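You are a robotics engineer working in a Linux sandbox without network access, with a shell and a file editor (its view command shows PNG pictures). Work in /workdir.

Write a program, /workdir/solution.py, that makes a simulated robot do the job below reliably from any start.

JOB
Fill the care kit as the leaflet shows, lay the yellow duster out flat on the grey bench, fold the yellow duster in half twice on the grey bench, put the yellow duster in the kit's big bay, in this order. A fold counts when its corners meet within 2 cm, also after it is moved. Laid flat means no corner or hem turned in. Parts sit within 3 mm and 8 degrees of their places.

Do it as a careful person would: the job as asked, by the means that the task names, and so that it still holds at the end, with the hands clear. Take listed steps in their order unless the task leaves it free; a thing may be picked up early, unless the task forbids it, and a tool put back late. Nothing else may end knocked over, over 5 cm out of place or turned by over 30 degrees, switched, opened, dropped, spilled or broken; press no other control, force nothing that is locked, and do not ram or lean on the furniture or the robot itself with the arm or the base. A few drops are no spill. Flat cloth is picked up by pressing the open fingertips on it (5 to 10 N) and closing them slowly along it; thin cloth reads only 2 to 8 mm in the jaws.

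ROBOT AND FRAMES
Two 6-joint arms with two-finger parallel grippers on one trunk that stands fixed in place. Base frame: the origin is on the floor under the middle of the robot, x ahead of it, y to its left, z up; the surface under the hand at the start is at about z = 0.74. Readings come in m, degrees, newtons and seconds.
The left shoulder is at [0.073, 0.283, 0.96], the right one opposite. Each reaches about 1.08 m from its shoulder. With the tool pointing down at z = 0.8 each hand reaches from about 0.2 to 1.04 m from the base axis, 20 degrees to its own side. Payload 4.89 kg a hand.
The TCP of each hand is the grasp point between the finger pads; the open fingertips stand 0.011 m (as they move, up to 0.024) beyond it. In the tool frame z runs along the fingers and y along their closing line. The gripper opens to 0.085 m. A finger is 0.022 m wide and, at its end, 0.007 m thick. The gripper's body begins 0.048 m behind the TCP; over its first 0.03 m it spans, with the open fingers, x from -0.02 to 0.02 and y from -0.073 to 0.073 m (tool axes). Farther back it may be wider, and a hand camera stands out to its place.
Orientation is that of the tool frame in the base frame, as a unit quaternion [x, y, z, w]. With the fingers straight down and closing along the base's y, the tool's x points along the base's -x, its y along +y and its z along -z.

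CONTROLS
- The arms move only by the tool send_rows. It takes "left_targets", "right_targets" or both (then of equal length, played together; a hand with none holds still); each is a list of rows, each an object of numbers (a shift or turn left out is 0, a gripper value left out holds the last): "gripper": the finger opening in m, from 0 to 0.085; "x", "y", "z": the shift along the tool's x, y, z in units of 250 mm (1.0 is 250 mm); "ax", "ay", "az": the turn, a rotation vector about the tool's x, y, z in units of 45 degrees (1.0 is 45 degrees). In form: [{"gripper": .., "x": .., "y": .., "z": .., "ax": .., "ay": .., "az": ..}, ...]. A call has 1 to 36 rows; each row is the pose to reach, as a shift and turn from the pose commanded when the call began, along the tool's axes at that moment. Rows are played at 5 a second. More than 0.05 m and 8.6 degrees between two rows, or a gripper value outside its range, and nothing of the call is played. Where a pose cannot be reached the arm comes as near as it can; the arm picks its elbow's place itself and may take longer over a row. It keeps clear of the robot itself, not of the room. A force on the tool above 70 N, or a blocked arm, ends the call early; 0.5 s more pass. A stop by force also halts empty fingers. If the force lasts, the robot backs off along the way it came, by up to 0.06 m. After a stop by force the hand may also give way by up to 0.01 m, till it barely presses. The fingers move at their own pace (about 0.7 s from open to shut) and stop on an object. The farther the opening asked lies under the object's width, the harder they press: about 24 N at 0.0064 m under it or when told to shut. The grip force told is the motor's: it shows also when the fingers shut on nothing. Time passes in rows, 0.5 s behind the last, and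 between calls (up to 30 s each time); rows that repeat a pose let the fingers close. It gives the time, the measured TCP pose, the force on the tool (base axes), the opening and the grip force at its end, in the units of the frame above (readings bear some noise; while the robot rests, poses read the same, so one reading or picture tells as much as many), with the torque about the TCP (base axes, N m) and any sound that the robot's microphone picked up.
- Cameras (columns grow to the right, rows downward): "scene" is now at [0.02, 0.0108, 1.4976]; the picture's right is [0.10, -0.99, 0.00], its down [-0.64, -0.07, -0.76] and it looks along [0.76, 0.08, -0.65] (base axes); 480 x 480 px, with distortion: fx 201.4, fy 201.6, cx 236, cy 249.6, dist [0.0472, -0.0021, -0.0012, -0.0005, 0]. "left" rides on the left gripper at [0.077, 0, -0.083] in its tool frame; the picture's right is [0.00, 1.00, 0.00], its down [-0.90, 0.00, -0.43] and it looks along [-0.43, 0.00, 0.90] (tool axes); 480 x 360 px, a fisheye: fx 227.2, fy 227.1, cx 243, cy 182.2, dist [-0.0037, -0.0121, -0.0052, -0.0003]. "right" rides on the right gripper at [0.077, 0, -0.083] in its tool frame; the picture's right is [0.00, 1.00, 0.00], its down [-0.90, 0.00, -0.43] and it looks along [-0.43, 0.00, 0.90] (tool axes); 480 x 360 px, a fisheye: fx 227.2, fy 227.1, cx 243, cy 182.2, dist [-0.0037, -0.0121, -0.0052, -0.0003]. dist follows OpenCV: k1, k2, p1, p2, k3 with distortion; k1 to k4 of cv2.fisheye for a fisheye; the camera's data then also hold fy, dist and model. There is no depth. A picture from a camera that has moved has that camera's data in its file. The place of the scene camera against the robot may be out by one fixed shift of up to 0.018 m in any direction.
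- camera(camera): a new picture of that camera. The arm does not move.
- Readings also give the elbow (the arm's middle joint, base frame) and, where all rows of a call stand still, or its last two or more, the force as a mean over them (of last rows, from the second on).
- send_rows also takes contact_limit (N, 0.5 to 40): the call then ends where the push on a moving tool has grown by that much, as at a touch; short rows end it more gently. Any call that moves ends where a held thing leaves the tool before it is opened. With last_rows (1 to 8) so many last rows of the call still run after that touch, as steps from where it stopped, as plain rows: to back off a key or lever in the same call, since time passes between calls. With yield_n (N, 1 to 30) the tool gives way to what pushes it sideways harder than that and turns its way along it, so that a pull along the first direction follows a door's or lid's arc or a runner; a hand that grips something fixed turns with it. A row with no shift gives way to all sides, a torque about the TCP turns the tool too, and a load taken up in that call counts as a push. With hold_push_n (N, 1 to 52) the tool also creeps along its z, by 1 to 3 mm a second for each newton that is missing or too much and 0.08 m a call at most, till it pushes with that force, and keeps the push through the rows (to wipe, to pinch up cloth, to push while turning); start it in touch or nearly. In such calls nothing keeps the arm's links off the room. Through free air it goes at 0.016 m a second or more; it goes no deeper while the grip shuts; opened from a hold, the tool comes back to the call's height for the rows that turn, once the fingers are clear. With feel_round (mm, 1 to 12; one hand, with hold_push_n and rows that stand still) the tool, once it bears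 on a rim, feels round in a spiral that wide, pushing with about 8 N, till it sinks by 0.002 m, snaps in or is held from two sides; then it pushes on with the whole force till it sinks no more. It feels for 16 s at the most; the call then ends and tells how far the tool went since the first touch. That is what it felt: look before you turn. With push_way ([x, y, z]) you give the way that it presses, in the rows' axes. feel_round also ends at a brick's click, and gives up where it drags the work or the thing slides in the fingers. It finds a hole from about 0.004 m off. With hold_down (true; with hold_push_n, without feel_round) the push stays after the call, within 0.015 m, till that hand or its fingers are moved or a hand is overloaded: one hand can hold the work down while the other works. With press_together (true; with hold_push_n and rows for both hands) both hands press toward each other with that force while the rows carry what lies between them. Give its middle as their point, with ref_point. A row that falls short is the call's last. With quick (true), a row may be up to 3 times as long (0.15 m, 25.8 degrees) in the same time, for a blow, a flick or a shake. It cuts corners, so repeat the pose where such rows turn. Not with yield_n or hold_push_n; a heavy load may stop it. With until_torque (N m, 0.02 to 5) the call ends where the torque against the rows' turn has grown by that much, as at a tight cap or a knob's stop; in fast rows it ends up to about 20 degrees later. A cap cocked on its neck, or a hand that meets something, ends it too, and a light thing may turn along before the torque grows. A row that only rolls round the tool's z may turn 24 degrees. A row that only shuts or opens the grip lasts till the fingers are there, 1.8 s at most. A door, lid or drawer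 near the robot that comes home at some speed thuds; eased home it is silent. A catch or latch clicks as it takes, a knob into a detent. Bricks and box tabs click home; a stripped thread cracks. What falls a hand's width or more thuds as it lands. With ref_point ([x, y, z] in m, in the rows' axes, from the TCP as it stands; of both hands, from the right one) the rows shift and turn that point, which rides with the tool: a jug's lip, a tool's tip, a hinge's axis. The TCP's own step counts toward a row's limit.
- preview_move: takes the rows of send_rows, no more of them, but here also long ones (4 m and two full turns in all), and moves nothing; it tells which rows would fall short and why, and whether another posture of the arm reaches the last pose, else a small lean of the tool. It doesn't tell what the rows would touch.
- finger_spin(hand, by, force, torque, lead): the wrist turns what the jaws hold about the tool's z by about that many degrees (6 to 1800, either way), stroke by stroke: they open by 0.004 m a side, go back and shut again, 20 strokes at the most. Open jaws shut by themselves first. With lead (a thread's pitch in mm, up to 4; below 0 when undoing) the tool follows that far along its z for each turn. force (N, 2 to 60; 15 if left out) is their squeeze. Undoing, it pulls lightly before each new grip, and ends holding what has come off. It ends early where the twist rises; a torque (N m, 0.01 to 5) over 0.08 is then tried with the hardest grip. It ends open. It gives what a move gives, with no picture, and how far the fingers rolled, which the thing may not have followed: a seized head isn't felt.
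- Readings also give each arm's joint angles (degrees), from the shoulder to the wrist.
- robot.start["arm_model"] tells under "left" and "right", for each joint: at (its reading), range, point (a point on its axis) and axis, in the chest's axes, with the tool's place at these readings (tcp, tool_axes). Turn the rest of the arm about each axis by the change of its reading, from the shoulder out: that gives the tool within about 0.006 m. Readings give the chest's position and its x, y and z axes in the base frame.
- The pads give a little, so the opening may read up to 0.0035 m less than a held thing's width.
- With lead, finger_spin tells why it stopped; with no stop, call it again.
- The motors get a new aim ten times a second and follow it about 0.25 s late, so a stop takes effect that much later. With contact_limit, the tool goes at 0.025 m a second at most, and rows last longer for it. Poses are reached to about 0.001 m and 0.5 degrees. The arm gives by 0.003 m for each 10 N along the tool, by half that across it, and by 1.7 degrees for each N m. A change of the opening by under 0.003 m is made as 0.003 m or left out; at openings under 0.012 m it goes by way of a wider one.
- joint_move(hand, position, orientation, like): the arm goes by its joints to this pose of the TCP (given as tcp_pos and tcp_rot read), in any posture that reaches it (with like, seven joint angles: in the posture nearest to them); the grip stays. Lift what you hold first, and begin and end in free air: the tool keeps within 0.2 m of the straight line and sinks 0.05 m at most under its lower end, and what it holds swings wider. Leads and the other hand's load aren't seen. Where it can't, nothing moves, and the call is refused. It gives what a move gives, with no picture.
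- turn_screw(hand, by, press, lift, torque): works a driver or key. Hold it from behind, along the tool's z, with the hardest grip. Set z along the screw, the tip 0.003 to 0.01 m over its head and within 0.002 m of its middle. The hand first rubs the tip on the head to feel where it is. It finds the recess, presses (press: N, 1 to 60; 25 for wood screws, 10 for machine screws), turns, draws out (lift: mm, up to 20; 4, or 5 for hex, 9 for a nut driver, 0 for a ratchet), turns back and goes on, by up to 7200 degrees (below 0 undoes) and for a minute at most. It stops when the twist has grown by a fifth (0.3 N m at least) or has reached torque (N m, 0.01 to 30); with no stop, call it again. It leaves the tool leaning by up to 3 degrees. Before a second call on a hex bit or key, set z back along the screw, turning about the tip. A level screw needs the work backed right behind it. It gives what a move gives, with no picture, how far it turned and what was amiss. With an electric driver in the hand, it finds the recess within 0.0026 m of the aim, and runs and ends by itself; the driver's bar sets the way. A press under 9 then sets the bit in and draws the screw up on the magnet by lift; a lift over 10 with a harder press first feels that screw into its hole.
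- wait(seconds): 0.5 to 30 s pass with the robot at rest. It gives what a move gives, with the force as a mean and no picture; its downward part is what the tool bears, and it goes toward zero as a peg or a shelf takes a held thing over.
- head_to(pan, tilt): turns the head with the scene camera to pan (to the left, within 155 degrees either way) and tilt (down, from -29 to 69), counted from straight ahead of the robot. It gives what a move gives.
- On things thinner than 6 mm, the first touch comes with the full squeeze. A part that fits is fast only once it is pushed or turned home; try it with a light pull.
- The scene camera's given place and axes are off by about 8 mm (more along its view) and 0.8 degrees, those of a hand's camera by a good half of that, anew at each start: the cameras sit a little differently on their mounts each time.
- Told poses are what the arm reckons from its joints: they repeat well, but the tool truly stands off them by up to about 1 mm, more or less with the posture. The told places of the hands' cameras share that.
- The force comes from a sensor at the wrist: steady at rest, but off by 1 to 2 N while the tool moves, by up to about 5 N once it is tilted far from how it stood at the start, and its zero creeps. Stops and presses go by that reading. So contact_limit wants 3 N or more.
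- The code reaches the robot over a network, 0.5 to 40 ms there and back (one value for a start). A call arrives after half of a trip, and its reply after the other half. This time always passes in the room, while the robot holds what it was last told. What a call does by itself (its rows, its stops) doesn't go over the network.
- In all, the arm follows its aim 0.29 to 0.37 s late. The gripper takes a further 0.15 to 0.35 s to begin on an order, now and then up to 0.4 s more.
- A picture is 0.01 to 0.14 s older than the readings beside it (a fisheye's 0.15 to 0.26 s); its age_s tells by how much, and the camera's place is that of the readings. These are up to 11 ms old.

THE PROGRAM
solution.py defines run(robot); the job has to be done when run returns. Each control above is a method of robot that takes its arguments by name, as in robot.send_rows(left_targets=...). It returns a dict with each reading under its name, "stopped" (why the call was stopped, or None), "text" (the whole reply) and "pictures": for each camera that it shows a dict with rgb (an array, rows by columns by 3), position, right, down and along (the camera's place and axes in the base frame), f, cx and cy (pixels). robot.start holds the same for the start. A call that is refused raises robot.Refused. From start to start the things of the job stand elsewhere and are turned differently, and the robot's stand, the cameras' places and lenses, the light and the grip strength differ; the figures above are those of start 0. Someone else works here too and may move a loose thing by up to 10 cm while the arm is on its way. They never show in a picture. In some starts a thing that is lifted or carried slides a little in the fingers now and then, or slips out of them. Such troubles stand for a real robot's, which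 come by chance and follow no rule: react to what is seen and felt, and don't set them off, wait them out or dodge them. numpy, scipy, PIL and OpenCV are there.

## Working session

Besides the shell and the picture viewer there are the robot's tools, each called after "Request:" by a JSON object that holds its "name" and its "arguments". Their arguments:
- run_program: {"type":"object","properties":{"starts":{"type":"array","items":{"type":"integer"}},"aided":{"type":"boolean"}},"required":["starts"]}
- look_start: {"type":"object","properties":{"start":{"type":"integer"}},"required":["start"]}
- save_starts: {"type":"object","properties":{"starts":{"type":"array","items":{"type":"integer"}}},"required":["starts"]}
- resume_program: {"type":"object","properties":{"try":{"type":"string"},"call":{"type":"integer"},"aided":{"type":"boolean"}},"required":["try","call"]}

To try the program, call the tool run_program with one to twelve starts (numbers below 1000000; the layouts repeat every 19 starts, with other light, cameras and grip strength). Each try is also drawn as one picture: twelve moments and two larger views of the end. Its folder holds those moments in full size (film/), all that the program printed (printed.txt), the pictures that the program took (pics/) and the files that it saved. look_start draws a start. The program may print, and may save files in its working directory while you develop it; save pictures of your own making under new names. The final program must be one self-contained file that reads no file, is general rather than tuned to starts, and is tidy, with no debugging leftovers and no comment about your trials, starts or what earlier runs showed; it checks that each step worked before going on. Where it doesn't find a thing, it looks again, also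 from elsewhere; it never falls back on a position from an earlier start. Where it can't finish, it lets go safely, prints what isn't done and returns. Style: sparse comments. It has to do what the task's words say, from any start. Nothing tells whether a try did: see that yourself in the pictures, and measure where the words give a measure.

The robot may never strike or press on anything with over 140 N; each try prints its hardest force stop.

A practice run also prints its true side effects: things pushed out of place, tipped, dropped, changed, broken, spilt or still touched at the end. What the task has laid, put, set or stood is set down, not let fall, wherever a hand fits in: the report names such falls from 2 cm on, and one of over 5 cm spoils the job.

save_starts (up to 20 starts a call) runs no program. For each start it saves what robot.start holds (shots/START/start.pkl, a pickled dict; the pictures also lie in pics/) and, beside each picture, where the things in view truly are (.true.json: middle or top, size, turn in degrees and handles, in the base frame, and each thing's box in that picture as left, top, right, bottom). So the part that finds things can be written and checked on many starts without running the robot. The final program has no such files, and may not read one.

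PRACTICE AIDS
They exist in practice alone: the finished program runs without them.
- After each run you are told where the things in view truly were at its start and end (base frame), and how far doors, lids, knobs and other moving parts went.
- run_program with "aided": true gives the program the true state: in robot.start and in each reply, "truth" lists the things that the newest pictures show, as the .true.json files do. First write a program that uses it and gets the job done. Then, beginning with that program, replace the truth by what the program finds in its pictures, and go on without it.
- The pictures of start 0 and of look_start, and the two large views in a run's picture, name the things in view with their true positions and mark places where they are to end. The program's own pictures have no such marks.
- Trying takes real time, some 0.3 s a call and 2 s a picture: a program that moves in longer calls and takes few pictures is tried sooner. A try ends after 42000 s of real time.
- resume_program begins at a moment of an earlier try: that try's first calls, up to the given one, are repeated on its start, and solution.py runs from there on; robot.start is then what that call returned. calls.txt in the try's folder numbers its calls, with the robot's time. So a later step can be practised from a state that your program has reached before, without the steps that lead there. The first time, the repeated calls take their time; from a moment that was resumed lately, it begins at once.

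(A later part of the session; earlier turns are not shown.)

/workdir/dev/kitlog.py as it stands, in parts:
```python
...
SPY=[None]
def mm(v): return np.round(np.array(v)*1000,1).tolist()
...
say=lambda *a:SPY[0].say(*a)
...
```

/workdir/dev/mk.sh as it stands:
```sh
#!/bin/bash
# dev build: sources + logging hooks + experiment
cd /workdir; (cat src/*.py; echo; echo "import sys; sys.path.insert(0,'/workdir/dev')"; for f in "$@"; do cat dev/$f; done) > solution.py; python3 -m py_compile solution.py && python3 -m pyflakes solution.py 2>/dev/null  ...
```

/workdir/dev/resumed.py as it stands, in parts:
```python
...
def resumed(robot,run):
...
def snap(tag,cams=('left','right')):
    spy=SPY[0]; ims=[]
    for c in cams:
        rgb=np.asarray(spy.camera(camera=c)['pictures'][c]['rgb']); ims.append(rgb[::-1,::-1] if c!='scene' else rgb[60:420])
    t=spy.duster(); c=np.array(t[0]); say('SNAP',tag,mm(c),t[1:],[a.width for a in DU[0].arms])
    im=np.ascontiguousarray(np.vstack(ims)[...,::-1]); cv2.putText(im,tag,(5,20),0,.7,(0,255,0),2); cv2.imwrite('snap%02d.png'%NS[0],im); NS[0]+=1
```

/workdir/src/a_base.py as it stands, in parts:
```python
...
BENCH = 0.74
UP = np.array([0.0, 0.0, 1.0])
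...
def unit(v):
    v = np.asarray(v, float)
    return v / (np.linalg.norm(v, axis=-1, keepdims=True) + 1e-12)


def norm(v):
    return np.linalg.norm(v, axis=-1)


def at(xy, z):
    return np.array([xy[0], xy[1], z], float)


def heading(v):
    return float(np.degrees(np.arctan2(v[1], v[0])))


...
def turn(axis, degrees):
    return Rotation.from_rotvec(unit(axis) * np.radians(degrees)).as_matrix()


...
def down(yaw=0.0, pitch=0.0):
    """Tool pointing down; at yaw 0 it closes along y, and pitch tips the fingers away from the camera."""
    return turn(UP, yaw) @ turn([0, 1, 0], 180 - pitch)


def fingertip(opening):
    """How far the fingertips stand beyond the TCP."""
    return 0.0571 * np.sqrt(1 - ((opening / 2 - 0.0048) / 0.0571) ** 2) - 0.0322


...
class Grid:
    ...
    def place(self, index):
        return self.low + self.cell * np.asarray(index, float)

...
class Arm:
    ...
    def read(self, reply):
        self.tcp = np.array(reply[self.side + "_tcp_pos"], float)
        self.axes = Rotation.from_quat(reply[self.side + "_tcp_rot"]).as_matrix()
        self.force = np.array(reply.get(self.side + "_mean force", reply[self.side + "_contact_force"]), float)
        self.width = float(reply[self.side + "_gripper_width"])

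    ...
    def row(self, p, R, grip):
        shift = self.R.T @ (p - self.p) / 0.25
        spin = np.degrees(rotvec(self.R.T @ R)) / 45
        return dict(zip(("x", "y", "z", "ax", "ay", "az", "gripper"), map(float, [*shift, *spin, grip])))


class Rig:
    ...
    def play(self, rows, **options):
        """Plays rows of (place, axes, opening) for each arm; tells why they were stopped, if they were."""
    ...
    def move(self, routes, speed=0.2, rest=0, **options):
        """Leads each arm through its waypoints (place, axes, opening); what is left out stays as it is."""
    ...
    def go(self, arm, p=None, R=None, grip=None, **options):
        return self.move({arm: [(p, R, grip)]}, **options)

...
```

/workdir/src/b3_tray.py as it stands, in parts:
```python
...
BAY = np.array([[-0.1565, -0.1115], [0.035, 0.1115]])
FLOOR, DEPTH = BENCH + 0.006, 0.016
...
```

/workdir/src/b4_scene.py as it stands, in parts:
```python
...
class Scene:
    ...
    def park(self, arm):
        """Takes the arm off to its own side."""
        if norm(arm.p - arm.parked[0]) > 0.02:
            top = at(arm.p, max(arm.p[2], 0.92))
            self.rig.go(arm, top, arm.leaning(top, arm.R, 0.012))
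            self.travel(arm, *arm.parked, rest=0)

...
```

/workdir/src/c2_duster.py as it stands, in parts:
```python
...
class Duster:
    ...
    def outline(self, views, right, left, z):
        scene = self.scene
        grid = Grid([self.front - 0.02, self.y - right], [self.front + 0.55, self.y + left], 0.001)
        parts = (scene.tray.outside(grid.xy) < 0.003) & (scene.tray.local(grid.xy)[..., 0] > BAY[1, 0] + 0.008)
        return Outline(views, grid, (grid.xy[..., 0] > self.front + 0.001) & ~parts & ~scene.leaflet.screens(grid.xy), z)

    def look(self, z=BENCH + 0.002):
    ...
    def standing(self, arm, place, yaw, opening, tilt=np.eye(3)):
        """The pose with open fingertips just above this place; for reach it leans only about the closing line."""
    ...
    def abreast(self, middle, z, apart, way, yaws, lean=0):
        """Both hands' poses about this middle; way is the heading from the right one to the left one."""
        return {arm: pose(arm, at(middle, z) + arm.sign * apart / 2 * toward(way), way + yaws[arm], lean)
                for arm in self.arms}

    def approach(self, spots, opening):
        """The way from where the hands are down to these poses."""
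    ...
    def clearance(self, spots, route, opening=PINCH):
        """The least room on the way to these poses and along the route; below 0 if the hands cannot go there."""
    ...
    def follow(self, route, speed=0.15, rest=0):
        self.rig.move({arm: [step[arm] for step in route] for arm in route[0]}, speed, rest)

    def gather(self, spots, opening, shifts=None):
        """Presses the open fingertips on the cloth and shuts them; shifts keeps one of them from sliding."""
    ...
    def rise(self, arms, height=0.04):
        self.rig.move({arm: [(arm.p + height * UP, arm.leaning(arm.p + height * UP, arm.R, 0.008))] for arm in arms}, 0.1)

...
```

```bash
cd /workdir; cat > dev/exp16.py <<'E'
def plough2(self, corners, bite, tilt, gap):
    (a,b,c,d)=corners
    inward, across = unit(a + b - c - d), unit(d - c)
    left,right=(d,c) if across[1]>0 else (c,d)
    across=unit(left-right)
    opening = bite + gap
    places = left - 0.016 * across, right + 0.016 * across
    return {arm: self.standing(arm, place + inward * (bite - opening / 2), heading(across) - 90 - 90 * arm.sign, opening,
                          turn(np.cross(inward, UP), tilt)) for arm, place in zip(self.arms, places)}, opening, inward, across
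def stow2(self, outline, bite, flip):
    tray = self.scene.tray
    a, b, c, d = outline.quad
    spots, opening, inward, across = plough2(self,(c,d,a,b), bite, 5, 0.008)
    apart, yaws = norm(b - a) - 0.032, dict(zip(self.arms, (-180, 0)))
    lifted = [self.abreast((a + b) / 2 + s * inward, z, apart, heading(across), yaws) for s, z in ((0.06, 0.815), (0.11, 0.91))]
    steps = ((-0.07, 0.925), (-0.07, 0.845), (0.03, 0.825), (0.11, 0.775), (0.145, 0.758)) if flip else ((0.12,0.91),(0.178,0.9),(0.175,0.868),(0.10,0.815),(0.06,0.772),(0.05,0.757))
    route = lifted + [self.abreast(tray.place((BAY[0, 0] + s, 0), 0), z, apart, heading(tray.R[:, 1]), yaws) for s, z in steps]
    say('room',self.clearance(spots, route, opening))
    self.gather(spots, opening, dict.fromkeys(spots, inward)); snap('ploughed')
    for k,st in enumerate(route):
        self.follow([st],0.1,1)
        if k in (1,len(route)-4,len(route)-2,len(route)-1): snap('step%d'%k)
    self.rig.move({arm: [(None, None, 0.04)] for arm in self.arms}, rest=1); snap('opened')
    self.rise(self.arms); snap('risen')
    self.follow([self.abreast(tray.place((BAY[0, 0]+0.02, 0), 0), 0.93, apart, 90, yaws)])
    self.scene.park(self.rig.right)
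    views = self.scene.views(self.rig.left, [(tray.place((-0.04, 0), 0), 0, 0.16)]); snap('end',('left','scene'))
    return self.outline(views, 0, 0.5, FLOOR + 0.007)
@quiet
def run(robot):
    d=resumed(robot,'036_start34')
    stow2(d,d.look(BENCH+.007),0.04,FLIP)
E
echo "FLIP=False" > dev/par.py; cd dev; ./mk.sh kitlog.py clothlog.py resumed.py par.py exp16.py; cat sheet.py
```

```text
import sys
from PIL import Image, ImageDraw
# usage: sheet.py out cols scale [r] files...
out=sys.argv[1]; cols=int(sys.argv[2]); sc=float(sys.argv[3]); fs=sys.argv[4:]
rot=fs[0]=='r'
if rot: fs=fs[1:]
import os
fs=[f for f in fs if os.path.exists(f)]
ims=[Image.open(f).convert('RGB') for f in fs]
if rot: ims=[i.rotate(180) if 'scene' not in f else i for i,f in zip(ims,fs)]
ims=[i.resize((int(i.width*sc),int(i.height*sc)),Image.LANCZOS) for i in ims]
w=max(i.width for i in ims); h=max(i.height for i in ims)
W=Image.new('RGB',(w*cols,h*((len(ims)+cols-1)//cols)))
for k,im in enumerate(ims):
    ImageDraw.Draw(im).text((3,3),'/'.join(fs[k].split('/')[-3:]).replace('pics/',''),fill=(0,255,255))
    W.paste(im,((k%cols)*w,(k//cols)*h))
W.save(out)
```

Request:
{"name": "resume_program", "arguments": {"try": "036_start34", "call": 120, "aided": true}}

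```text
start 34: the program ran to its end; ended at 365 s after 38 calls; force stops 0; side effects: none; picture: runs/038_start34/film.png
truly, at the start (base frame, m): green wax tin middle [0.665, -0.286, 0.766], turned 21.0 degrees; red wax tin middle [0.477, -0.132, 0.766], turned -179.0 degrees; oil bottle middle [0.82, -0.216, 0.757], turned 90.0 degrees; cream filler stick middle [0.5, -0.277, 0.783], turned -90.0 degrees; orange filler stick middle [0.52, -0.223, 0.783], turned -90.0 degrees; brown filler stick middle [0.605, -0.153, 0.783], turned -90.0 degrees; black filler stick middle [0.595, -0.215, 0.783], turned -90.0 degrees; round wax brush middle [0.745, -0.151, 0.788], turned -141.0 degrees; yellow duster middle [0.579, 0.161, 0.761], its own corners [[0.636, 0.185, 0.741], [0.66, 0.102, 0.741], [0.574, 0.181, 0.803], [0.603, 0.251, 0.741]], 20% lying open; grey bench top [0.745, 0.11, 0.74], turned -90.0 degrees; kit's big bay top [0.544, 0.435, 0.746], turned -90.0 degrees; care kit tray middle [0.605, 0.435, 0.751], turned -90.0 degrees; polish parts board middle [0.605, -0.215, 0.744], turned -90.0 degrees
truly, at the end (base frame, m): green wax tin middle [0.665, -0.286, 0.766], turned 21.0 degrees; red wax tin middle [0.477, -0.132, 0.766], turned -179.0 degrees; oil bottle middle [0.82, -0.216, 0.757], turned 90.0 degrees; cream filler stick middle [0.5, -0.277, 0.783], turned -90.0 degrees; orange filler stick middle [0.52, -0.223, 0.783], turned -90.0 degrees; brown filler stick middle [0.605, -0.153, 0.783], turned -90.0 degrees; black filler stick middle [0.595, -0.215, 0.783], turned -90.0 degrees; round wax brush middle [0.745, -0.151, 0.788], turned -141.0 degrees; yellow duster middle [0.549, 0.433, 0.754], its own corners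 [[0.566, 0.383, 0.747], [0.474, 0.5, 0.76], [0.469, 0.5, 0.75], [0.469, 0.512, 0.748]], 25% lying open; grey bench top [0.745, 0.11, 0.74], turned -90.0 degrees; kit's big bay top [0.544, 0.435, 0.746], turned -90.0 degrees; care kit tray middle [0.605, 0.435, 0.751], turned -90.0 degrees
```

```bash
cd /workdir; cut -c1-220 runs/038_start34/log.txt; python3 dev/sheet.py dev/a.png 4 0.75 runs/038_start34/snap0*.png
```

```text
[3 320s 3r] LOOK  area 0.27 open 0.27 whole 1 sides [165.8, 158.5, 163.0, 158.4] flaw [5.5, 7.2] true [21.2, 6.7, 17.0, 9.5, 14.5, 23.1] top 0.759
[3 320s 3r] room 0.01615727573549083
[6 332s 41r]   pinch z [0.7711 0.7674] [0.0048, 0.0036] [[-0.9, 1.8, 11.4], [0.1, 1.7, 6.8]]
[9 333s 53r] SNAP ploughed [[434.0, 98.0, 741.0], [466.0, 101.0, 774.0], [466.0, 102.0, 771.0], [466.0, 110.0, 769.0]] (0.24, 0.779) [0.0032, 0.0032]
[13 337s 77r] SNAP step1 [[492.0, -23.0, 775.0], [539.0, 100.0, 925.0], [538.0, 101.0, 922.0], [538.0, 109.0, 921.0]] (0.09, 0.931) [0.0032, 0.0032]
[18 344s 127r] SNAP step4 [[574.0, 382.0, 747.0], [624.0, 505.0, 883.0], [624.0, 506.0, 880.0], [623.0, 515.0, 878.0]] (0.14, 0.888) [0.0032, 0.0032]
[22 348s 149r] SNAP step6 [[570.0, 384.0, 747.0], [508.0, 506.0, 789.0], [508.0, 506.0, 786.0], [507.0, 515.0, 785.0]] (0.22, 0.791) [0.0032, 0.0032]
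[25 349s 157r] SNAP step7 [[566.0, 383.0, 747.0], [500.0, 506.0, 776.0], [499.0, 507.0, 773.0], [498.0, 515.0, 772.0]] (0.22, 0.782) [0.0032, 0.0036]
[28 352s 172r] SNAP opened [[566.0, 383.0, 747.0], [481.0, 497.0, 772.0], [481.0, 499.0, 770.0], [480.0, 508.0, 768.0]] (0.24, 0.772) [0.0405, 0.0405]
[31 353s 177r] SNAP risen [[566.0, 383.0, 747.0], [474.0, 500.0, 760.0], [469.0, 500.0, 750.0], [469.0, 512.0, 748.0]] (0.25, 0.77) [0.0405, 0.0405]
Traceback (most recent call last):
  File "/workdir/dev/dbg.py", line 7, in run
    try: f(robot)
         ~^^^^^^^
  File "solution.py", line 1901, in run
    stow2(d,d.look(BENCH+.007),0.04,FLIP)
    ~~~~~^^^^^^^^^^^^^^^^^^^^^^^^^^^^^^^^
  File "solution.py", line 1896, in stow2
    views = self.scene.views(self.rig.left, [(tray.place((-0.04, 0), 0), 0, 0.16)]); snap('end',('left','scene'))
                                                                                     ~~~~^^^^^^^^^^^^^^^^^^^^^^^^
  File "solution.py", line 1866, in snap
    rgb=np.asarray(spy.camera(camera=c)['pictures'][c]['rgb']); ims.append(rgb[::-1,::-1] if c!='scene' else rgb[60:420])
                   ~~~~~~~~~~^^^^^^^^^^
  File "/workdir/dev/dbg.py", line 22, in g
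    s._up(r); c=kw['camera']; s.log.append((s.n,c,r.get('truth'),getattr(s,'last',s.start)[c+'_gripper_width']))
                                                                 ~~~~~~~~~~~~~~~~~~~~~~~~~^^^^^^^^^^^^^^^^^^^^
KeyError: 'scene_gripper_width'
```

View /workdir/dev/a.png

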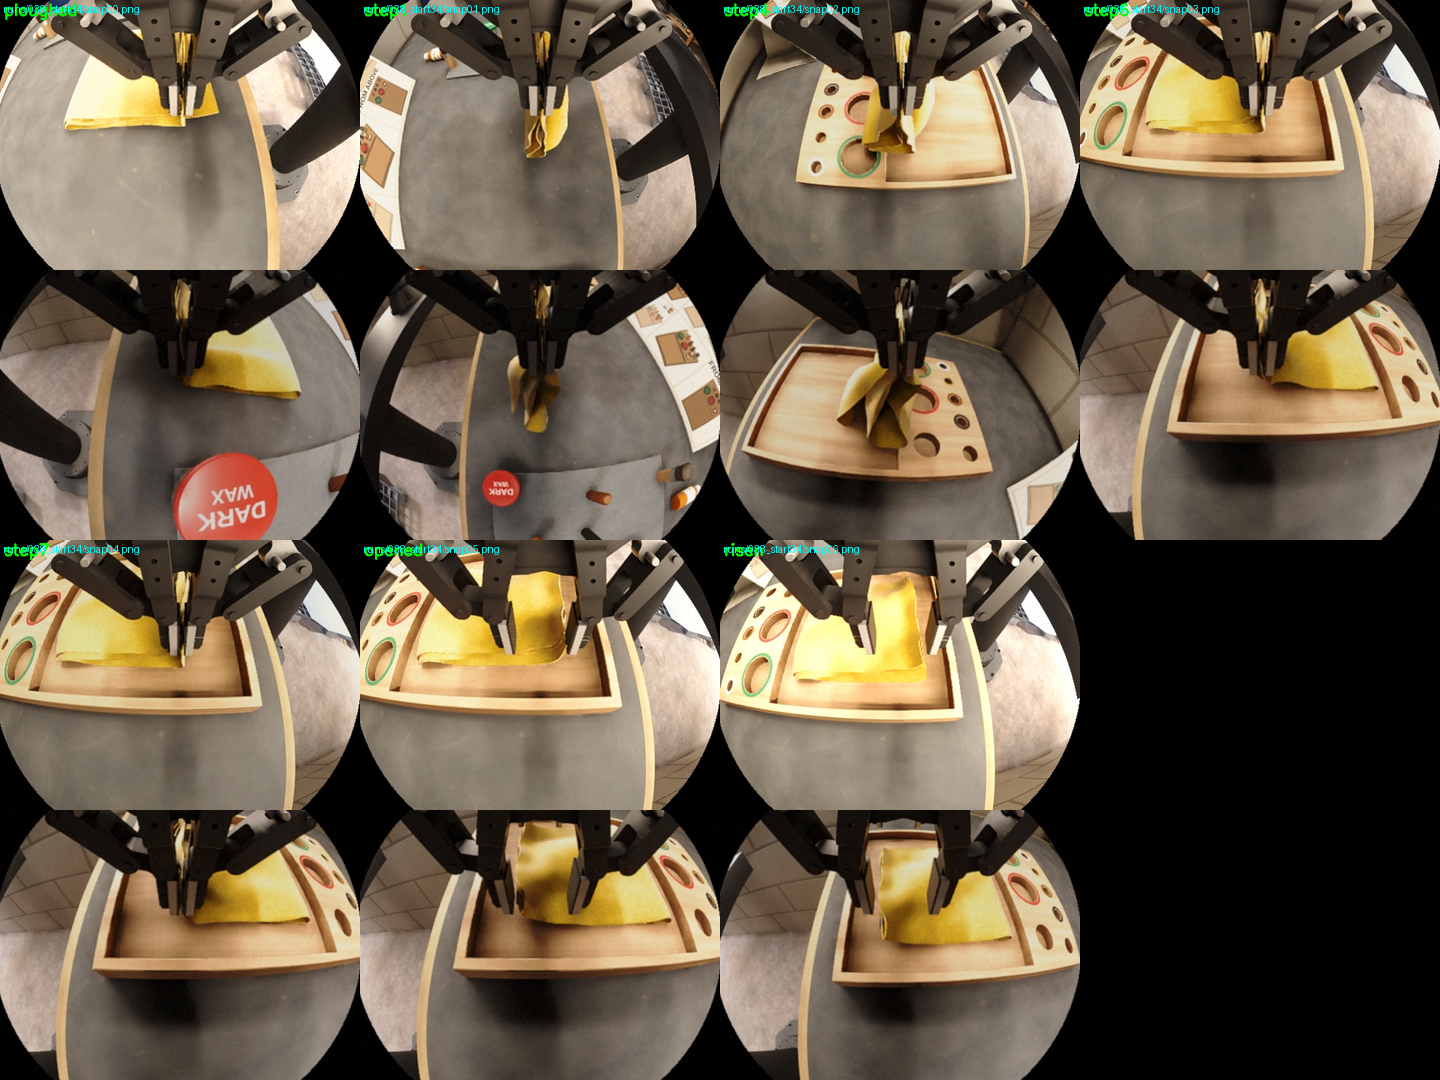

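```bash
cd /workdir; python3 - <<'E'
import cv2,numpy as np
ims=[]
for k,box in ((0,(60,0,360,200)),(1,(150,30,360,230)),(5,(60,20,380,230))):
    im=cv2.imread('runs/038_start34/snap%02d.png'%k)
    col=[cv2.resize(im[o+20:o+230,90:370],None,fx=1.8,fy=1.8,interpolation=cv2.INTER_CUBIC) for o in (0,360)]
    ims.append(np.vstack(col))
cv2.imwrite('dev/a.png',np.hstack(ims))
E
```

```text
(no output)
```

View /workdir/dev/a.png

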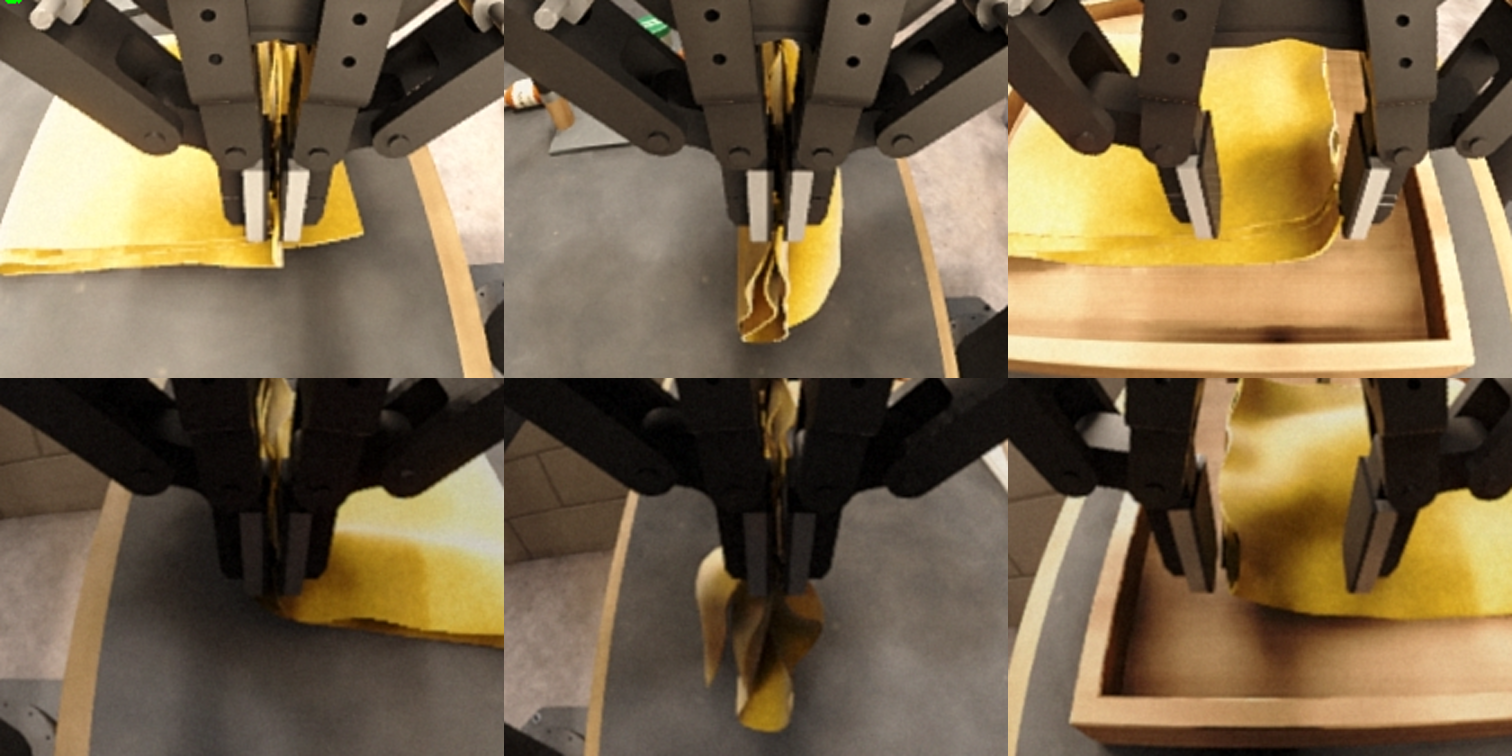

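```bash
cd /workdir; sed -i "s/getattr(s,'last',s.start)\[c+'_gripper_width'\]/getattr(s,'last',s.start).get(c+'_gripper_width')/" dev/dbg.py
cat > dev/queue.py <<'E'
def nextpar():
    L=open('/workdir/dev/queue.txt').read().strip().split('\n'); open('/workdir/dev/queue.txt','w').write('\n'.join(L[1:])+'\n'); print('PAR',L[0]); return eval('dict(%s)'%L[0])
E
mv dev/queue.py dev/nextpar.py
cat > dev/exp17.py <<'E'
def shovel(self, edge, inward, bite=.04, gap=.008, t0=5, t1=5, force=8, hold=False, seq=0, inset=(.016,.016), step=.003, **k):
    left,right=edge; across=unit(left-right); rig=self.rig
    places=dict(zip(self.arms,(left-inset[0]*across,right+inset[1]*across)))
    def P(arm,w,tilt,z):
        R=turn(np.cross(inward,UP),tilt)@down(heading(across)-90-90*arm.sign)
        y=R[:,1]*np.sign(R[:,1]@inward)
        inner=R[:,2]*fingertip(w)+y*w/2; outer=R[:,2]*fingertip(w)-y*(w/2+.007)
        p=at(places[arm]+bite*inward-inner,z-outer[2]); return p,R,w
    w0=bite+gap
    spots={arm:P(arm,w0,t0,BENCH+.009)[:2] for arm in self.arms}
    route=self.approach(spots,w0); self.follow(route[1:-1],.2,1); rig.move({a:[s] for a,s in spots.items()},.06,1)
    rig.play({a:[(a.p,a.R,w0)]*10 for a in self.arms},hold_push_n=force)
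    say('moment',[np.round(SPY[0].reply[a.side+'_moment'],3).tolist() for a in self.arms])
    z={a:BENCH+.009+a.p[2]-spots[a][0][2] for a in self.arms}; say('outer z',mm([v-BENCH for v in z.values()]))
    ws=list(np.arange(w0,.012,-step))+[.008,.004,0,0,0]
    def tilt(w): return np.interp(1/(w+.007),[1/(w0+.007),1/.019],[t0,t1])
    def rows(a): return [(*P(a,b,tilt(b),z[a])[:2],w if w>.011 else 0) for w,b in zip(ws,[w0]+ws)]
    o=dict(hold_push_n=force) if hold else {}
    if seq:
        rig.play({rig.right:rows(rig.right)},**o); rig.go(rig.right,rig.right.p+seq*UP,grip=0,speed=.05,rest=1); snap('right')
        rig.play({rig.left:rows(rig.left)},**o)
    else: rig.play({a:rows(a) for a in self.arms},**o)
    say('force',[a.force.round(1).tolist() for a in self.arms],[a.tcp[2] for a in self.arms])
    rig.move({a:[(a.p+.012*UP,None,0)] for a in self.arms},.05,1); snap('ploughed')
@quiet
def run(robot):
    par=nextpar(); d=resumed(robot,par.get('run','036_start34'))
    a,b,c,e=d.look(BENCH+.007).quad
    shovel(d,(a,b),unit(c+e-a-b),**par)
E
cat > dev/queue.txt <<'E'
t0=4,t1=4
t0=4,t1=16
t0=4,t1=4,seq=.015
E
cd dev; ./mk.sh kitlog.py clothlog.py resumed.py nextpar.py exp17.py
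```

```text
(no output)
```

Request:
{"name": "resume_program", "arguments": {"try": "036_start34", "call": 120, "aided": true}}

```text
start 34: the program ran to its end; ended at 335 s after 10 calls; force stops 0; side effects: duster is still touched; picture: runs/039_start34/film.png
truly, at the start (base frame, m): green wax tin middle [0.665, -0.286, 0.766], turned 21.0 degrees; red wax tin middle [0.477, -0.132, 0.766], turned -179.0 degrees; oil bottle middle [0.82, -0.216, 0.757], turned 90.0 degrees; cream filler stick middle [0.5, -0.277, 0.783], turned -90.0 degrees; orange filler stick middle [0.52, -0.223, 0.783], turned -90.0 degrees; brown filler stick middle [0.605, -0.153, 0.783], turned -90.0 degrees; black filler stick middle [0.595, -0.215, 0.783], turned -90.0 degrees; round wax brush middle [0.745, -0.151, 0.788], turned -141.0 degrees; yellow duster middle [0.579, 0.161, 0.761], its own corners [[0.636, 0.185, 0.741], [0.66, 0.102, 0.741], [0.574, 0.181, 0.803], [0.603, 0.251, 0.741]], 20% lying open; grey bench top [0.745, 0.11, 0.74], turned -90.0 degrees; kit's big bay top [0.544, 0.435, 0.746], turned -90.0 degrees; care kit tray middle [0.605, 0.435, 0.751], turned -90.0 degrees; polish parts board middle [0.605, -0.215, 0.744], turned -90.0 degrees
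truly, at the end (base frame, m): red wax tin middle [0.477, -0.132, 0.766], turned -179.0 degrees; oil bottle middle [0.82, -0.216, 0.757], turned 90.0 degrees; cream filler stick middle [0.5, -0.277, 0.783], turned -90.0 degrees; brown filler stick middle [0.605, -0.153, 0.783], turned -90.0 degrees; black filler stick middle [0.595, -0.215, 0.783], turned -90.0 degrees; round wax brush middle [0.745, -0.151, 0.788], turned -141.0 degrees; yellow duster middle [0.512, 0.03, 0.746], its own corners [[0.436, 0.095, 0.741], [0.467, 0.1, 0.771], [0.466, 0.1, 0.768], [0.466, 0.109, 0.766]], 24% lying open; grey bench top [0.745, 0.11, 0.74], turned -90.0 degrees; kit's big bay top [0.544, 0.435, 0.746], turned -90.0 degrees; polish parts board middle [0.605, -0.215, 0.744], turned -90.0 degrees; care kit tray middle [0.605, 0.435, 0.751], turned -90.0 degrees
```

Request:
{"name": "resume_program", "arguments": {"try": "036_start34", "call": 120, "aided": true}}

```text
start 34: the program ran to its end; ended at 335 s after 10 calls; force stops 0; side effects: duster is still touched; picture: runs/040_start34/film.png
truly, at the start (base frame, m): green wax tin middle [0.665, -0.286, 0.766], turned 21.0 degrees; red wax tin middle [0.477, -0.132, 0.766], turned -179.0 degrees; oil bottle middle [0.82, -0.216, 0.757], turned 90.0 degrees; cream filler stick middle [0.5, -0.277, 0.783], turned -90.0 degrees; orange filler stick middle [0.52, -0.223, 0.783], turned -90.0 degrees; brown filler stick middle [0.605, -0.153, 0.783], turned -90.0 degrees; black filler stick middle [0.595, -0.215, 0.783], turned -90.0 degrees; round wax brush middle [0.745, -0.151, 0.788], turned -141.0 degrees; yellow duster middle [0.579, 0.161, 0.761], its own corners [[0.636, 0.185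, 0.741], [0.66, 0.102, 0.741], [0.574, 0.181, 0.803], [0.603, 0.251, 0.741]], 20% lying open; grey bench top [0.745, 0.11, 0.74], turned -90.0 degrees; kit's big bay top [0.544, 0.435, 0.746], turned -90.0 degrees; care kit tray middle [0.605, 0.435, 0.751], turned -90.0 degrees; polish parts board middle [0.605, -0.215, 0.744], turned -90.0 degrees
truly, at the end (base frame, m): green wax tin middle [0.665, -0.286, 0.766], turned 21.0 degrees; red wax tin middle [0.477, -0.132, 0.766], turned -179.0 degrees; oil bottle middle [0.82, -0.216, 0.757], turned 90.0 degrees; orange filler stick middle [0.52, -0.223, 0.783], turned -90.0 degrees; brown filler stick middle [0.605, -0.153, 0.783], turned -90.0 degrees; black filler stick middle [0.595, -0.215, 0.783], turned -90.0 degrees; round wax brush middle [0.745, -0.151, 0.788], turned -141.0 degrees; yellow duster middle [0.511, 0.028, 0.747], its own corners [[0.439, 0.099, 0.741], [0.462, 0.101, 0.771], [0.462, 0.101, 0.767], [0.461, 0.11, 0.766]], 24% lying open; grey bench top [0.745, 0.11, 0.74], turned -90.0 degrees; polish parts board middle [0.605, -0.215, 0.744], turned -90.0 degrees; care kit tray middle [0.605, 0.435, 0.751], turned -90.0 degrees
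```

Request:
{"name": "resume_program", "arguments": {"try": "036_start34", "call": 120, "aided": true}}

```text
start 34: the program ran to its end; ended at 341 s after 14 calls; force stops 0; side effects: duster is still touched; picture: runs/041_start34/film.png
truly, at the start (base frame, m): green wax tin middle [0.665, -0.286, 0.766], turned 21.0 degrees; red wax tin middle [0.477, -0.132, 0.766], turned -179.0 degrees; oil bottle middle [0.82, -0.216, 0.757], turned 90.0 degrees; cream filler stick middle [0.5, -0.277, 0.783], turned -90.0 degrees; orange filler stick middle [0.52, -0.223, 0.783], turned -90.0 degrees; brown filler stick middle [0.605, -0.153, 0.783], turned -90.0 degrees; black filler stick middle [0.595, -0.215, 0.783], turned -90.0 degrees; round wax brush middle [0.745, -0.151, 0.788], turned -141.0 degrees; yellow duster middle [0.579, 0.161, 0.761], its own corners [[0.636, 0.185, 0.741], [0.66, 0.102, 0.741], [0.574, 0.181, 0.803], [0.603, 0.251, 0.741]], 20% lying open; grey bench top [0.745, 0.11, 0.74], turned -90.0 degrees; kit's big bay top [0.544, 0.435, 0.746], turned -90.0 degrees; care kit tray middle [0.605, 0.435, 0.751], turned -90.0 degrees; polish parts board middle [0.605, -0.215, 0.744], turned -90.0 degrees
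truly, at the end (base frame, m): red wax tin middle [0.477, -0.132, 0.766], turned -179.0 degrees; oil bottle middle [0.82, -0.216, 0.757], turned 90.0 degrees; cream filler stick middle [0.5, -0.277, 0.783], turned -90.0 degrees; orange filler stick middle [0.52, -0.223, 0.783], turned -90.0 degrees; brown filler stick middle [0.605, -0.153, 0.783], turned -90.0 degrees; black filler stick middle [0.595, -0.215, 0.783], turned -90.0 degrees; round wax brush middle [0.745, -0.151, 0.788], turned -141.0 degrees; yellow duster middle [0.509, 0.037, 0.749], its own corners [[0.434, 0.097, 0.746], [0.465, 0.097, 0.774], [0.464, 0.099, 0.774], [0.464, 0.093, 0.76]], 24% lying open; grey bench top [0.745, 0.11, 0.74], turned -90.0 degrees; kit's big bay top [0.544, 0.435, 0.746], turned -90.0 degrees; polish parts board middle [0.605, -0.215, 0.744], turned -90.0 degrees; care kit tray middle [0.605, 0.435, 0.751], turned -90.0 degrees
```

```bash
cd /workdir; for r in 039 040 041; do grep -v LOOK runs/${r}_start34/log.txt | cut -c1-220; done
```

```text
PAR t0=4,t1=4
[6 328s 21r]   pinch z [0.763  0.7628] [0.0488, 0.0485] [[-1.0, 0.8, 5.1], [-0.2, -1.1, 5.5]]
[6 328s 21r] moment [[-0.02, -0.04, 0.03], [0.08, 0.31, 0.03]]
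[6 328s 21r] outer z [-0.7, -0.9]
[7 333s 51r] force [[-4.9, 0.7, 14.9], [-3.1, -0.2, 11.1]] [np.float64(0.7684), np.float64(0.7666)]
[10 335s 65r] SNAP ploughed [[436.0, 95.0, 741.0], [467.0, 100.0, 771.0], [466.0, 100.0, 768.0], [466.0, 109.0, 766.0]] (0.24, 0.772) [0.0032, 0.0036]
PAR t0=4,t1=16
[6 328s 20r]   pinch z [0.763  0.7628] [0.0488, 0.0485] [[-1.0, 0.8, 5.1], [-0.2, -1.1, 5.5]]
[6 328s 20r] moment [[-0.02, -0.04, 0.03], [0.08, 0.31, 0.03]]
[6 328s 20r] outer z [-0.7, -0.9]
[7 333s 48r] force [[-3.8, 1.2, 10.4], [-1.6, 0.9, 8.8]] [np.float64(0.7671), np.float64(0.7658)]
[10 335s 63r] SNAP ploughed [[439.0, 99.0, 741.0], [462.0, 101.0, 771.0], [462.0, 101.0, 767.0], [461.0, 110.0, 766.0]] (0.24, 0.776) [0.0032, 0.0032]
PAR t0=4,t1=4,seq=.015
[6 328s 21r]   pinch z [0.763  0.7628] [0.0488, 0.0485] [[-0.3, 1.0, 4.8], [0.0, -1.1, 5.4]]
[6 328s 21r] moment [[-0.03, -0.14, 0.06], [-0.05, 0.28, 0.02]]
[6 328s 21r] outer z [-0.7, -0.9]
[10 335s 60r] SNAP right [[430.0, 98.0, 741.0], [444.0, 99.0, 758.0], [438.0, 101.0, 751.0], [428.0, 103.0, 745.0]] (0.25, 0.774) [0.0488, 0.0032]
[11 339s 83r] force [[-4.2, -0.6, 15.5], [0.5, 0.4, -0.7]] [np.float64(0.7676), np.float64(0.7769)]
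[14 341s 94r] SNAP ploughed [[434.0, 97.0, 746.0], [465.0, 97.0, 774.0], [464.0, 99.0, 774.0], [464.0, 93.0, 760.0]] (0.24, 0.783) [0.0036, 0.0032]
```

```bash
cd /workdir; python3 - <<'E'
s=open('dev/exp17.py').read()
s=s.replace("    if seq:\n","""    if k.get('film'):
        r={a:rows(a) for a in self.arms}
        for i in range(1,len(ws)-2,2):
            rig.play({a:[(*P(a,row[2],tilt(row[2]),z[a])[:2],row[2]) for row in r[a][i:i+2]] for a in self.arms},**o); snap('w%.0f'%(1000*r[rig.left][i+1][2]),('left',)); say(rig.left.force,rig.left.tcp[2])
    elif seq:
""")
open('dev/exp17.py','w').write(s)
E
echo "t0=4,t1=4,film=1" > dev/queue.txt
cat > dev/crop.py <<'E'
import sys,cv2,glob,numpy as np
# crop.py dir cols scale x0 y0 x1 y1 [a b]
d,cols,sc=sys.argv[1],int(sys.argv[2]),float(sys.argv[3]); x0,y0,x1,y1=map(int,sys.argv[4:8])
fs=sorted(glob.glob(d+'/snap*.png')); fs=[fs[int(k)] for k in sys.argv[8:]] or fs
ims=[cv2.resize(cv2.imread(f)[y0:y1,x0:x1],None,fx=sc,fy=sc,interpolation=cv2.INTER_CUBIC) for f in fs]
while len(ims)%cols: ims.append(ims[0]*0)
cv2.imwrite('/workdir/dev/a.png',np.vstack([np.hstack(ims[i:i+cols]) for i in range(0,len(ims),cols)]))
E
cd dev; ./mk.sh kitlog.py clothlog.py resumed.py nextpar.py exp17.py
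```

```text
(no output)
```

Request:
{"name": "resume_program", "arguments": {"try": "036_start34", "call": 120, "aided": true}}

```text
start 34: the program ran to its end; ended at 343 s after 25 calls; force stops 0; side effects: duster is still touched; picture: runs/042_start34/film.png
truly, at the start (base frame, m): green wax tin middle [0.665, -0.286, 0.766], turned 21.0 degrees; red wax tin middle [0.477, -0.132, 0.766], turned -179.0 degrees; oil bottle middle [0.82, -0.216, 0.757], turned 90.0 degrees; cream filler stick middle [0.5, -0.277, 0.783], turned -90.0 degrees; orange filler stick middle [0.52, -0.223, 0.783], turned -90.0 degrees; brown filler stick middle [0.605, -0.153, 0.783], turned -90.0 degrees; black filler stick middle [0.595, -0.215, 0.783], turned -90.0 degrees; round wax brush middle [0.745, -0.151, 0.788], turned -141.0 degrees; yellow duster middle [0.579, 0.161, 0.761], its own corners [[0.636, 0.185, 0.741], [0.66, 0.102, 0.741], [0.574, 0.181, 0.803], [0.603, 0.251, 0.741]], 20% lying open; grey bench top [0.745, 0.11, 0.74], turned -90.0 degrees; kit's big bay top [0.544, 0.435, 0.746], turned -90.0 degrees; care kit tray middle [0.605, 0.435, 0.751], turned -90.0 degrees; polish parts board middle [0.605, -0.215, 0.744], turned -90.0 degrees
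truly, at the end (base frame, m): red wax tin middle [0.477, -0.132, 0.766], turned -179.0 degrees; oil bottle middle [0.82, -0.216, 0.757], turned 90.0 degrees; cream filler stick middle [0.5, -0.277, 0.783], turned -90.0 degrees; brown filler stick middle [0.605, -0.153, 0.783], turned -90.0 degrees; black filler stick middle [0.595, -0.215, 0.783], turned -90.0 degrees; round wax brush middle [0.745, -0.151, 0.788], turned -141.0 degrees; yellow duster middle [0.513, 0.029, 0.747], its own corners [[0.444, 0.097, 0.741], [0.467, 0.099, 0.768], [0.466, 0.1, 0.766], [0.466, 0.107, 0.765]], 24% lying open; grey bench top [0.745, 0.11, 0.74], turned -90.0 degrees; kit's big bay top [0.544, 0.435, 0.746], turned -90.0 degrees; polish parts board middle [0.605, -0.215, 0.744], turned -90.0 degrees; care kit tray middle [0.605, 0.435, 0.751], turned -90.0 degrees
```

```bash
cd /workdir; grep -v LOOK runs/042_start34/log.txt | cut -c1-220; python3 dev/crop.py runs/042_start34 4 2.2 160 90 330 190
```

```text
PAR t0=4,t1=4,film=1
[6 329s 18r]   pinch z [0.7632 0.7628] [0.0485, 0.0485] [[-0.4, 0.9, 4.9], [0.1, -1.1, 5.5]]
[6 329s 18r] moment [[0.08, -0.09, 0.04], [0.0, 0.26, 0.03]]
[6 329s 18r] outer z [-0.5, -0.9]
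[8 330s 25r] SNAP w42 [[428.0, 106.0, 741.0], [445.0, 100.0, 759.0], [436.0, 102.0, 751.0], [428.0, 114.0, 746.0]] (0.27, 0.759) [0.0428, 0.0432]
[8 330s 25r] [-0.2  0.9  9. ] 0.7643
[10 331s 32r] SNAP w36 [[432.0, 105.0, 741.0], [446.0, 100.0, 759.0], [436.0, 102.0, 749.0], [432.0, 114.0, 746.0]] (0.26, 0.759) [0.0364, 0.0364]
[10 331s 32r] [-0.8  0.1  9.8] 0.765
[12 332s 37r] SNAP w30 [[438.0, 105.0, 742.0], [446.0, 101.0, 759.0], [438.0, 103.0, 750.0], [438.0, 114.0, 747.0]] (0.26, 0.761) [0.0299, 0.0299]
[12 332s 37r] [-2.2 -0.1  9.6] 0.766
[14 334s 47r] SNAP w24 [[432.0, 106.0, 741.0], [448.0, 100.0, 761.0], [445.0, 102.0, 758.0], [445.0, 109.0, 757.0]] (0.26, 0.763) [0.0245, 0.0245]
[14 334s 47r] [ 0.2  1.6 10.7] 0.7664
[16 336s 57r] SNAP w18 [[438.0, 104.0, 741.0], [452.0, 100.0, 761.0], [451.0, 102.0, 758.0], [450.0, 109.0, 756.0]] (0.25, 0.764) [0.0189, 0.018]
[16 336s 57r] [-0.8 -1.2  9.8] 0.7667
[18 338s 68r] SNAP w12 [[440.0, 102.0, 741.0], [461.0, 100.0, 761.0], [459.0, 101.0, 759.0], [455.0, 108.0, 757.0]] (0.24, 0.765) [0.0121, 0.0121]
[18 338s 68r] [-4.4 -1.1 13.2] 0.7673
[20 340s 81r] SNAP w0 [[446.0, 100.0, 741.0], [468.0, 99.0, 761.0], [466.0, 100.0, 758.0], [463.0, 107.0, 758.0]] (0.24, 0.767) [0.0083, 0.0077]
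[20 340s 81r] [-4.5  0.8 16.1] 0.7675
[22 341s 88r] SNAP w0 [[446.0, 100.0, 741.0], [468.0, 99.0, 761.0], [466.0, 100.0, 758.0], [463.0, 107.0, 758.0]] (0.24, 0.767) [0.0083, 0.0077]
[22 341s 88r] [-4.64  0.85 16.01] 0.7675
[22 341s 88r] force [[-4.6, 0.8, 16.0], [-1.8, 1.5, 10.5]] [np.float64(0.7675), np.float64(0.7673)]
[25 343s 104r] SNAP ploughed [[444.0, 97.0, 741.0], [467.0, 99.0, 768.0], [466.0, 100.0, 766.0], [466.0, 107.0, 765.0]] (0.24, 0.775) [0.0036, 0.0036]
```

View /workdir/dev/a.png

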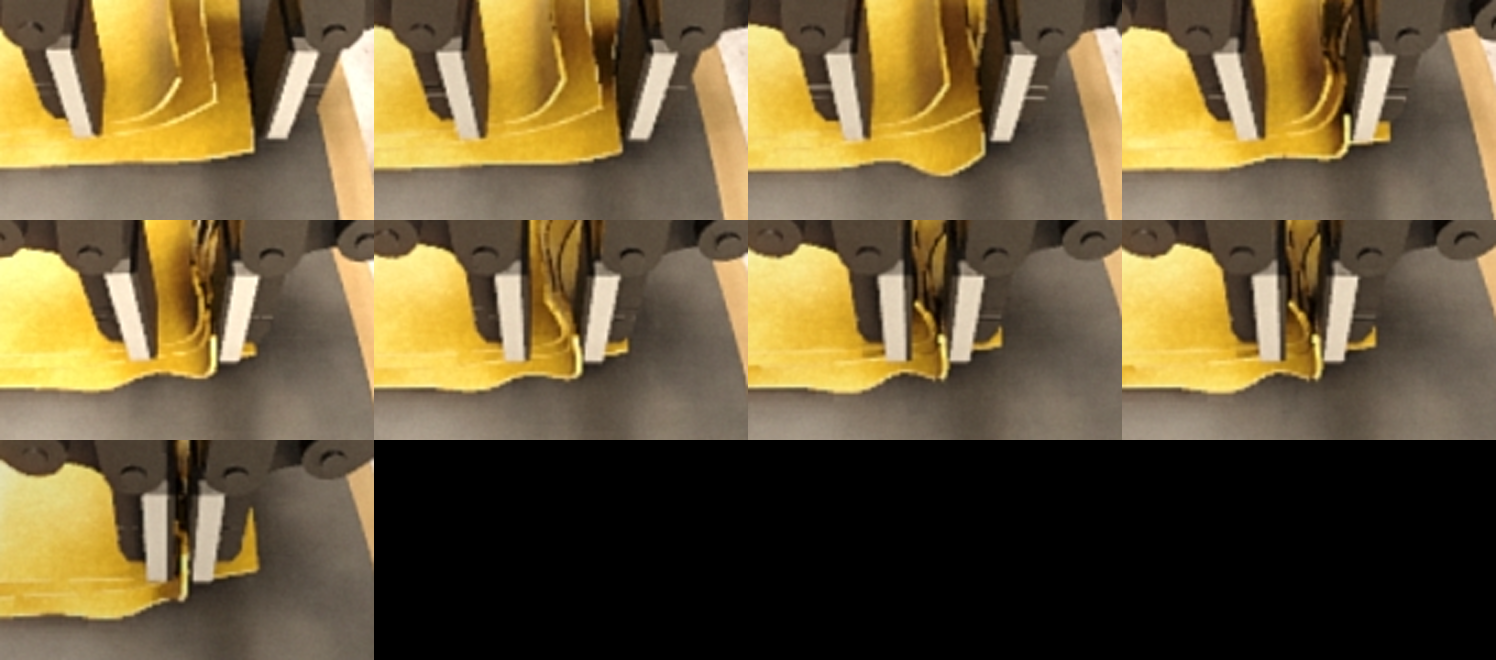

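```bash
cd /workdir; python3 - <<'E'
s=open('dev/exp17.py').read()
s=s.replace("    def tilt(w): return np.interp(1/(w+.007),[1/(w0+.007),1/.019],[t0,t1])\n","")
s=s.replace("    w0=bite+gap\n","    w0=bite+gap\n    def tilt(w): return min(np.degrees(h/(w+.007)),t1)\n").replace("P(arm,w0,t0,","P(arm,w0,tilt(w0),").replace("t0=5, t1=5","h=.0036, t1=10")
s=s.replace("range(1,len(ws)-2,2)","range(1,len(ws)-3,3)").replace("r[a][i:i+2]","r[a][i:i+3]").replace("[i+1][2]","[i+2][2]").replace("; say(rig.left.force,rig.left.tcp[2])","; print('      ',rig.left.force,rig.left.tcp[2])")
open('dev/exp17.py','w').write(s)
E
echo "bite=.07,h=.004,film=1" > dev/queue.txt
cd dev; ./mk.sh kitlog.py clothlog.py resumed.py nextpar.py exp17.py
```

```text
(no output)
```

Request:
{"name": "resume_program", "arguments": {"try": "036_start34", "call": 120, "aided": true}}

```text
start 34: the program ran to its end; ended at 344 s after 25 calls; force stops 0; side effects: duster is still touched; picture: runs/043_start34/film.png
truly, at the start (base frame, m): green wax tin middle [0.665, -0.286, 0.766], turned 21.0 degrees; red wax tin middle [0.477, -0.132, 0.766], turned -179.0 degrees; oil bottle middle [0.82, -0.216, 0.757], turned 90.0 degrees; cream filler stick middle [0.5, -0.277, 0.783], turned -90.0 degrees; orange filler stick middle [0.52, -0.223, 0.783], turned -90.0 degrees; brown filler stick middle [0.605, -0.153, 0.783], turned -90.0 degrees; black filler stick middle [0.595, -0.215, 0.783], turned -90.0 degrees; round wax brush middle [0.745, -0.151, 0.788], turned -141.0 degrees; yellow duster middle [0.579, 0.161, 0.761], its own corners [[0.636, 0.185, 0.741], [0.66, 0.102, 0.741], [0.574, 0.181, 0.803], [0.603, 0.251, 0.741]], 20% lying open; grey bench top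 [0.745, 0.11, 0.74], turned -90.0 degrees; kit's big bay top [0.544, 0.435, 0.746], turned -90.0 degrees; care kit tray middle [0.605, 0.435, 0.751], turned -90.0 degrees; polish parts board middle [0.605, -0.215, 0.744], turned -90.0 degrees
truly, at the end (base frame, m): red wax tin middle [0.477, -0.132, 0.766], turned -179.0 degrees; oil bottle middle [0.82, -0.216, 0.757], turned 90.0 degrees; cream filler stick middle [0.5, -0.277, 0.783], turned -90.0 degrees; brown filler stick middle [0.605, -0.153, 0.783], turned -90.0 degrees; black filler stick middle [0.595, -0.215, 0.783], turned -90.0 degrees; round wax brush middle [0.745, -0.151, 0.788], turned -141.0 degrees; yellow duster middle [0.526, 0.031, 0.753], its own corners [[0.495, 0.102, 0.754], [0.493, 0.102, 0.795], [0.487, 0.102, 0.791], [0.494, 0.111, 0.755]], 20% lying open; grey bench top [0.745, 0.11, 0.74], turned -90.0 degrees; kit's big bay top [0.544, 0.435, 0.746], turned -90.0 degrees; polish parts board middle [0.605, -0.215, 0.744], turned -90.0 degrees; care kit tray middle [0.605, 0.435, 0.751], turned -90.0 degrees; care kit leaflet middle [0.932, 0.093, 0.873], turned -82.0 degrees
```

```bash
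cd /workdir; grep -v LOOK runs/043_start34/log.txt | cut -c1-220; python3 dev/crop.py runs/043_start34 4 1.7 130 70 350 190
```

```text
PAR bite=.07,h=.004,film=1
[6 328s 19r]   pinch z [0.7553 0.7549] [0.0792, 0.0789] [[-0.4, 1.0, 4.9], [-0.2, 0.5, 5.0]]
[6 328s 19r] moment [[-0.06, 0.02, 0.02], [0.03, 0.32, -0.04]]
[6 328s 19r] outer z [-0.4, -0.8]
[8 330s 27r] SNAP w69 [[430.0, 106.0, 741.0], [441.0, 100.0, 760.0], [436.0, 102.0, 752.0], [431.0, 114.0, 743.0]] (0.27, 0.76) [0.0683, 0.0712]
       [-1.1  0.7  6.8] 0.7586
[10 332s 40r] SNAP w60 [[440.0, 106.0, 741.0], [449.0, 100.0, 772.0], [441.0, 102.0, 761.0], [441.0, 114.0, 741.0]] (0.26, 0.772) [0.0576, 0.0615]
       [-0.9 -0.4  6.3] 0.7616
[12 333s 48r] SNAP w51 [[447.0, 105.0, 741.0], [460.0, 100.0, 780.0], [450.0, 102.0, 772.0], [448.0, 113.0, 743.0]] (0.25, 0.78) [0.0517, 0.0529]
       [-1.1  0.4  5.8] 0.7626
[14 334s 57r] SNAP w42 [[457.0, 105.0, 741.0], [473.0, 99.0, 787.0], [462.0, 101.0, 781.0], [457.0, 111.0, 746.0]] (0.23, 0.787) [0.0417, 0.0435]
       [-0.8  0.   6.4] 0.7641
[16 336s 73r] SNAP w33 [[466.0, 104.0, 744.0], [465.0, 102.0, 781.0], [462.0, 102.0, 776.0], [465.0, 112.0, 745.0]] (0.22, 0.781) [0.0337, 0.0337]
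       [0.9 0.3 5.1] 0.7653
[18 338s 85r] SNAP w24 [[475.0, 103.0, 744.0], [478.0, 102.0, 782.0], [470.0, 103.0, 777.0], [474.0, 112.0, 746.0]] (0.2, 0.783) [0.0236, 0.0248]
       [-2.   0.4  5.6] 0.7661
[20 340s 94r] SNAP w15 [[482.0, 103.0, 745.0], [491.0, 102.0, 785.0], [477.0, 102.0, 781.0], [482.0, 111.0, 746.0]] (0.2, 0.788) [0.016, 0.0151]
       [-1.6  0.4  4.8] 0.7664
[22 342s 110r] SNAP w0 [[494.0, 102.0, 746.0], [493.0, 102.0, 787.0], [486.0, 102.0, 783.0], [494.0, 110.0, 747.0]] (0.2, 0.789) [0.0071, 0.0071]
       [-3.4  0.  10.4] 0.7666
[22 342s 110r] force [[-3.4, 0.0, 10.4], [-2.2, -0.5, 9.8]] [np.float64(0.7666), np.float64(0.7661)]
[25 344s 123r] SNAP ploughed [[495.0, 102.0, 754.0], [493.0, 102.0, 795.0], [487.0, 102.0, 791.0], [494.0, 111.0, 755.0]] (0.2, 0.796) [0.0068, 0.0053]
```

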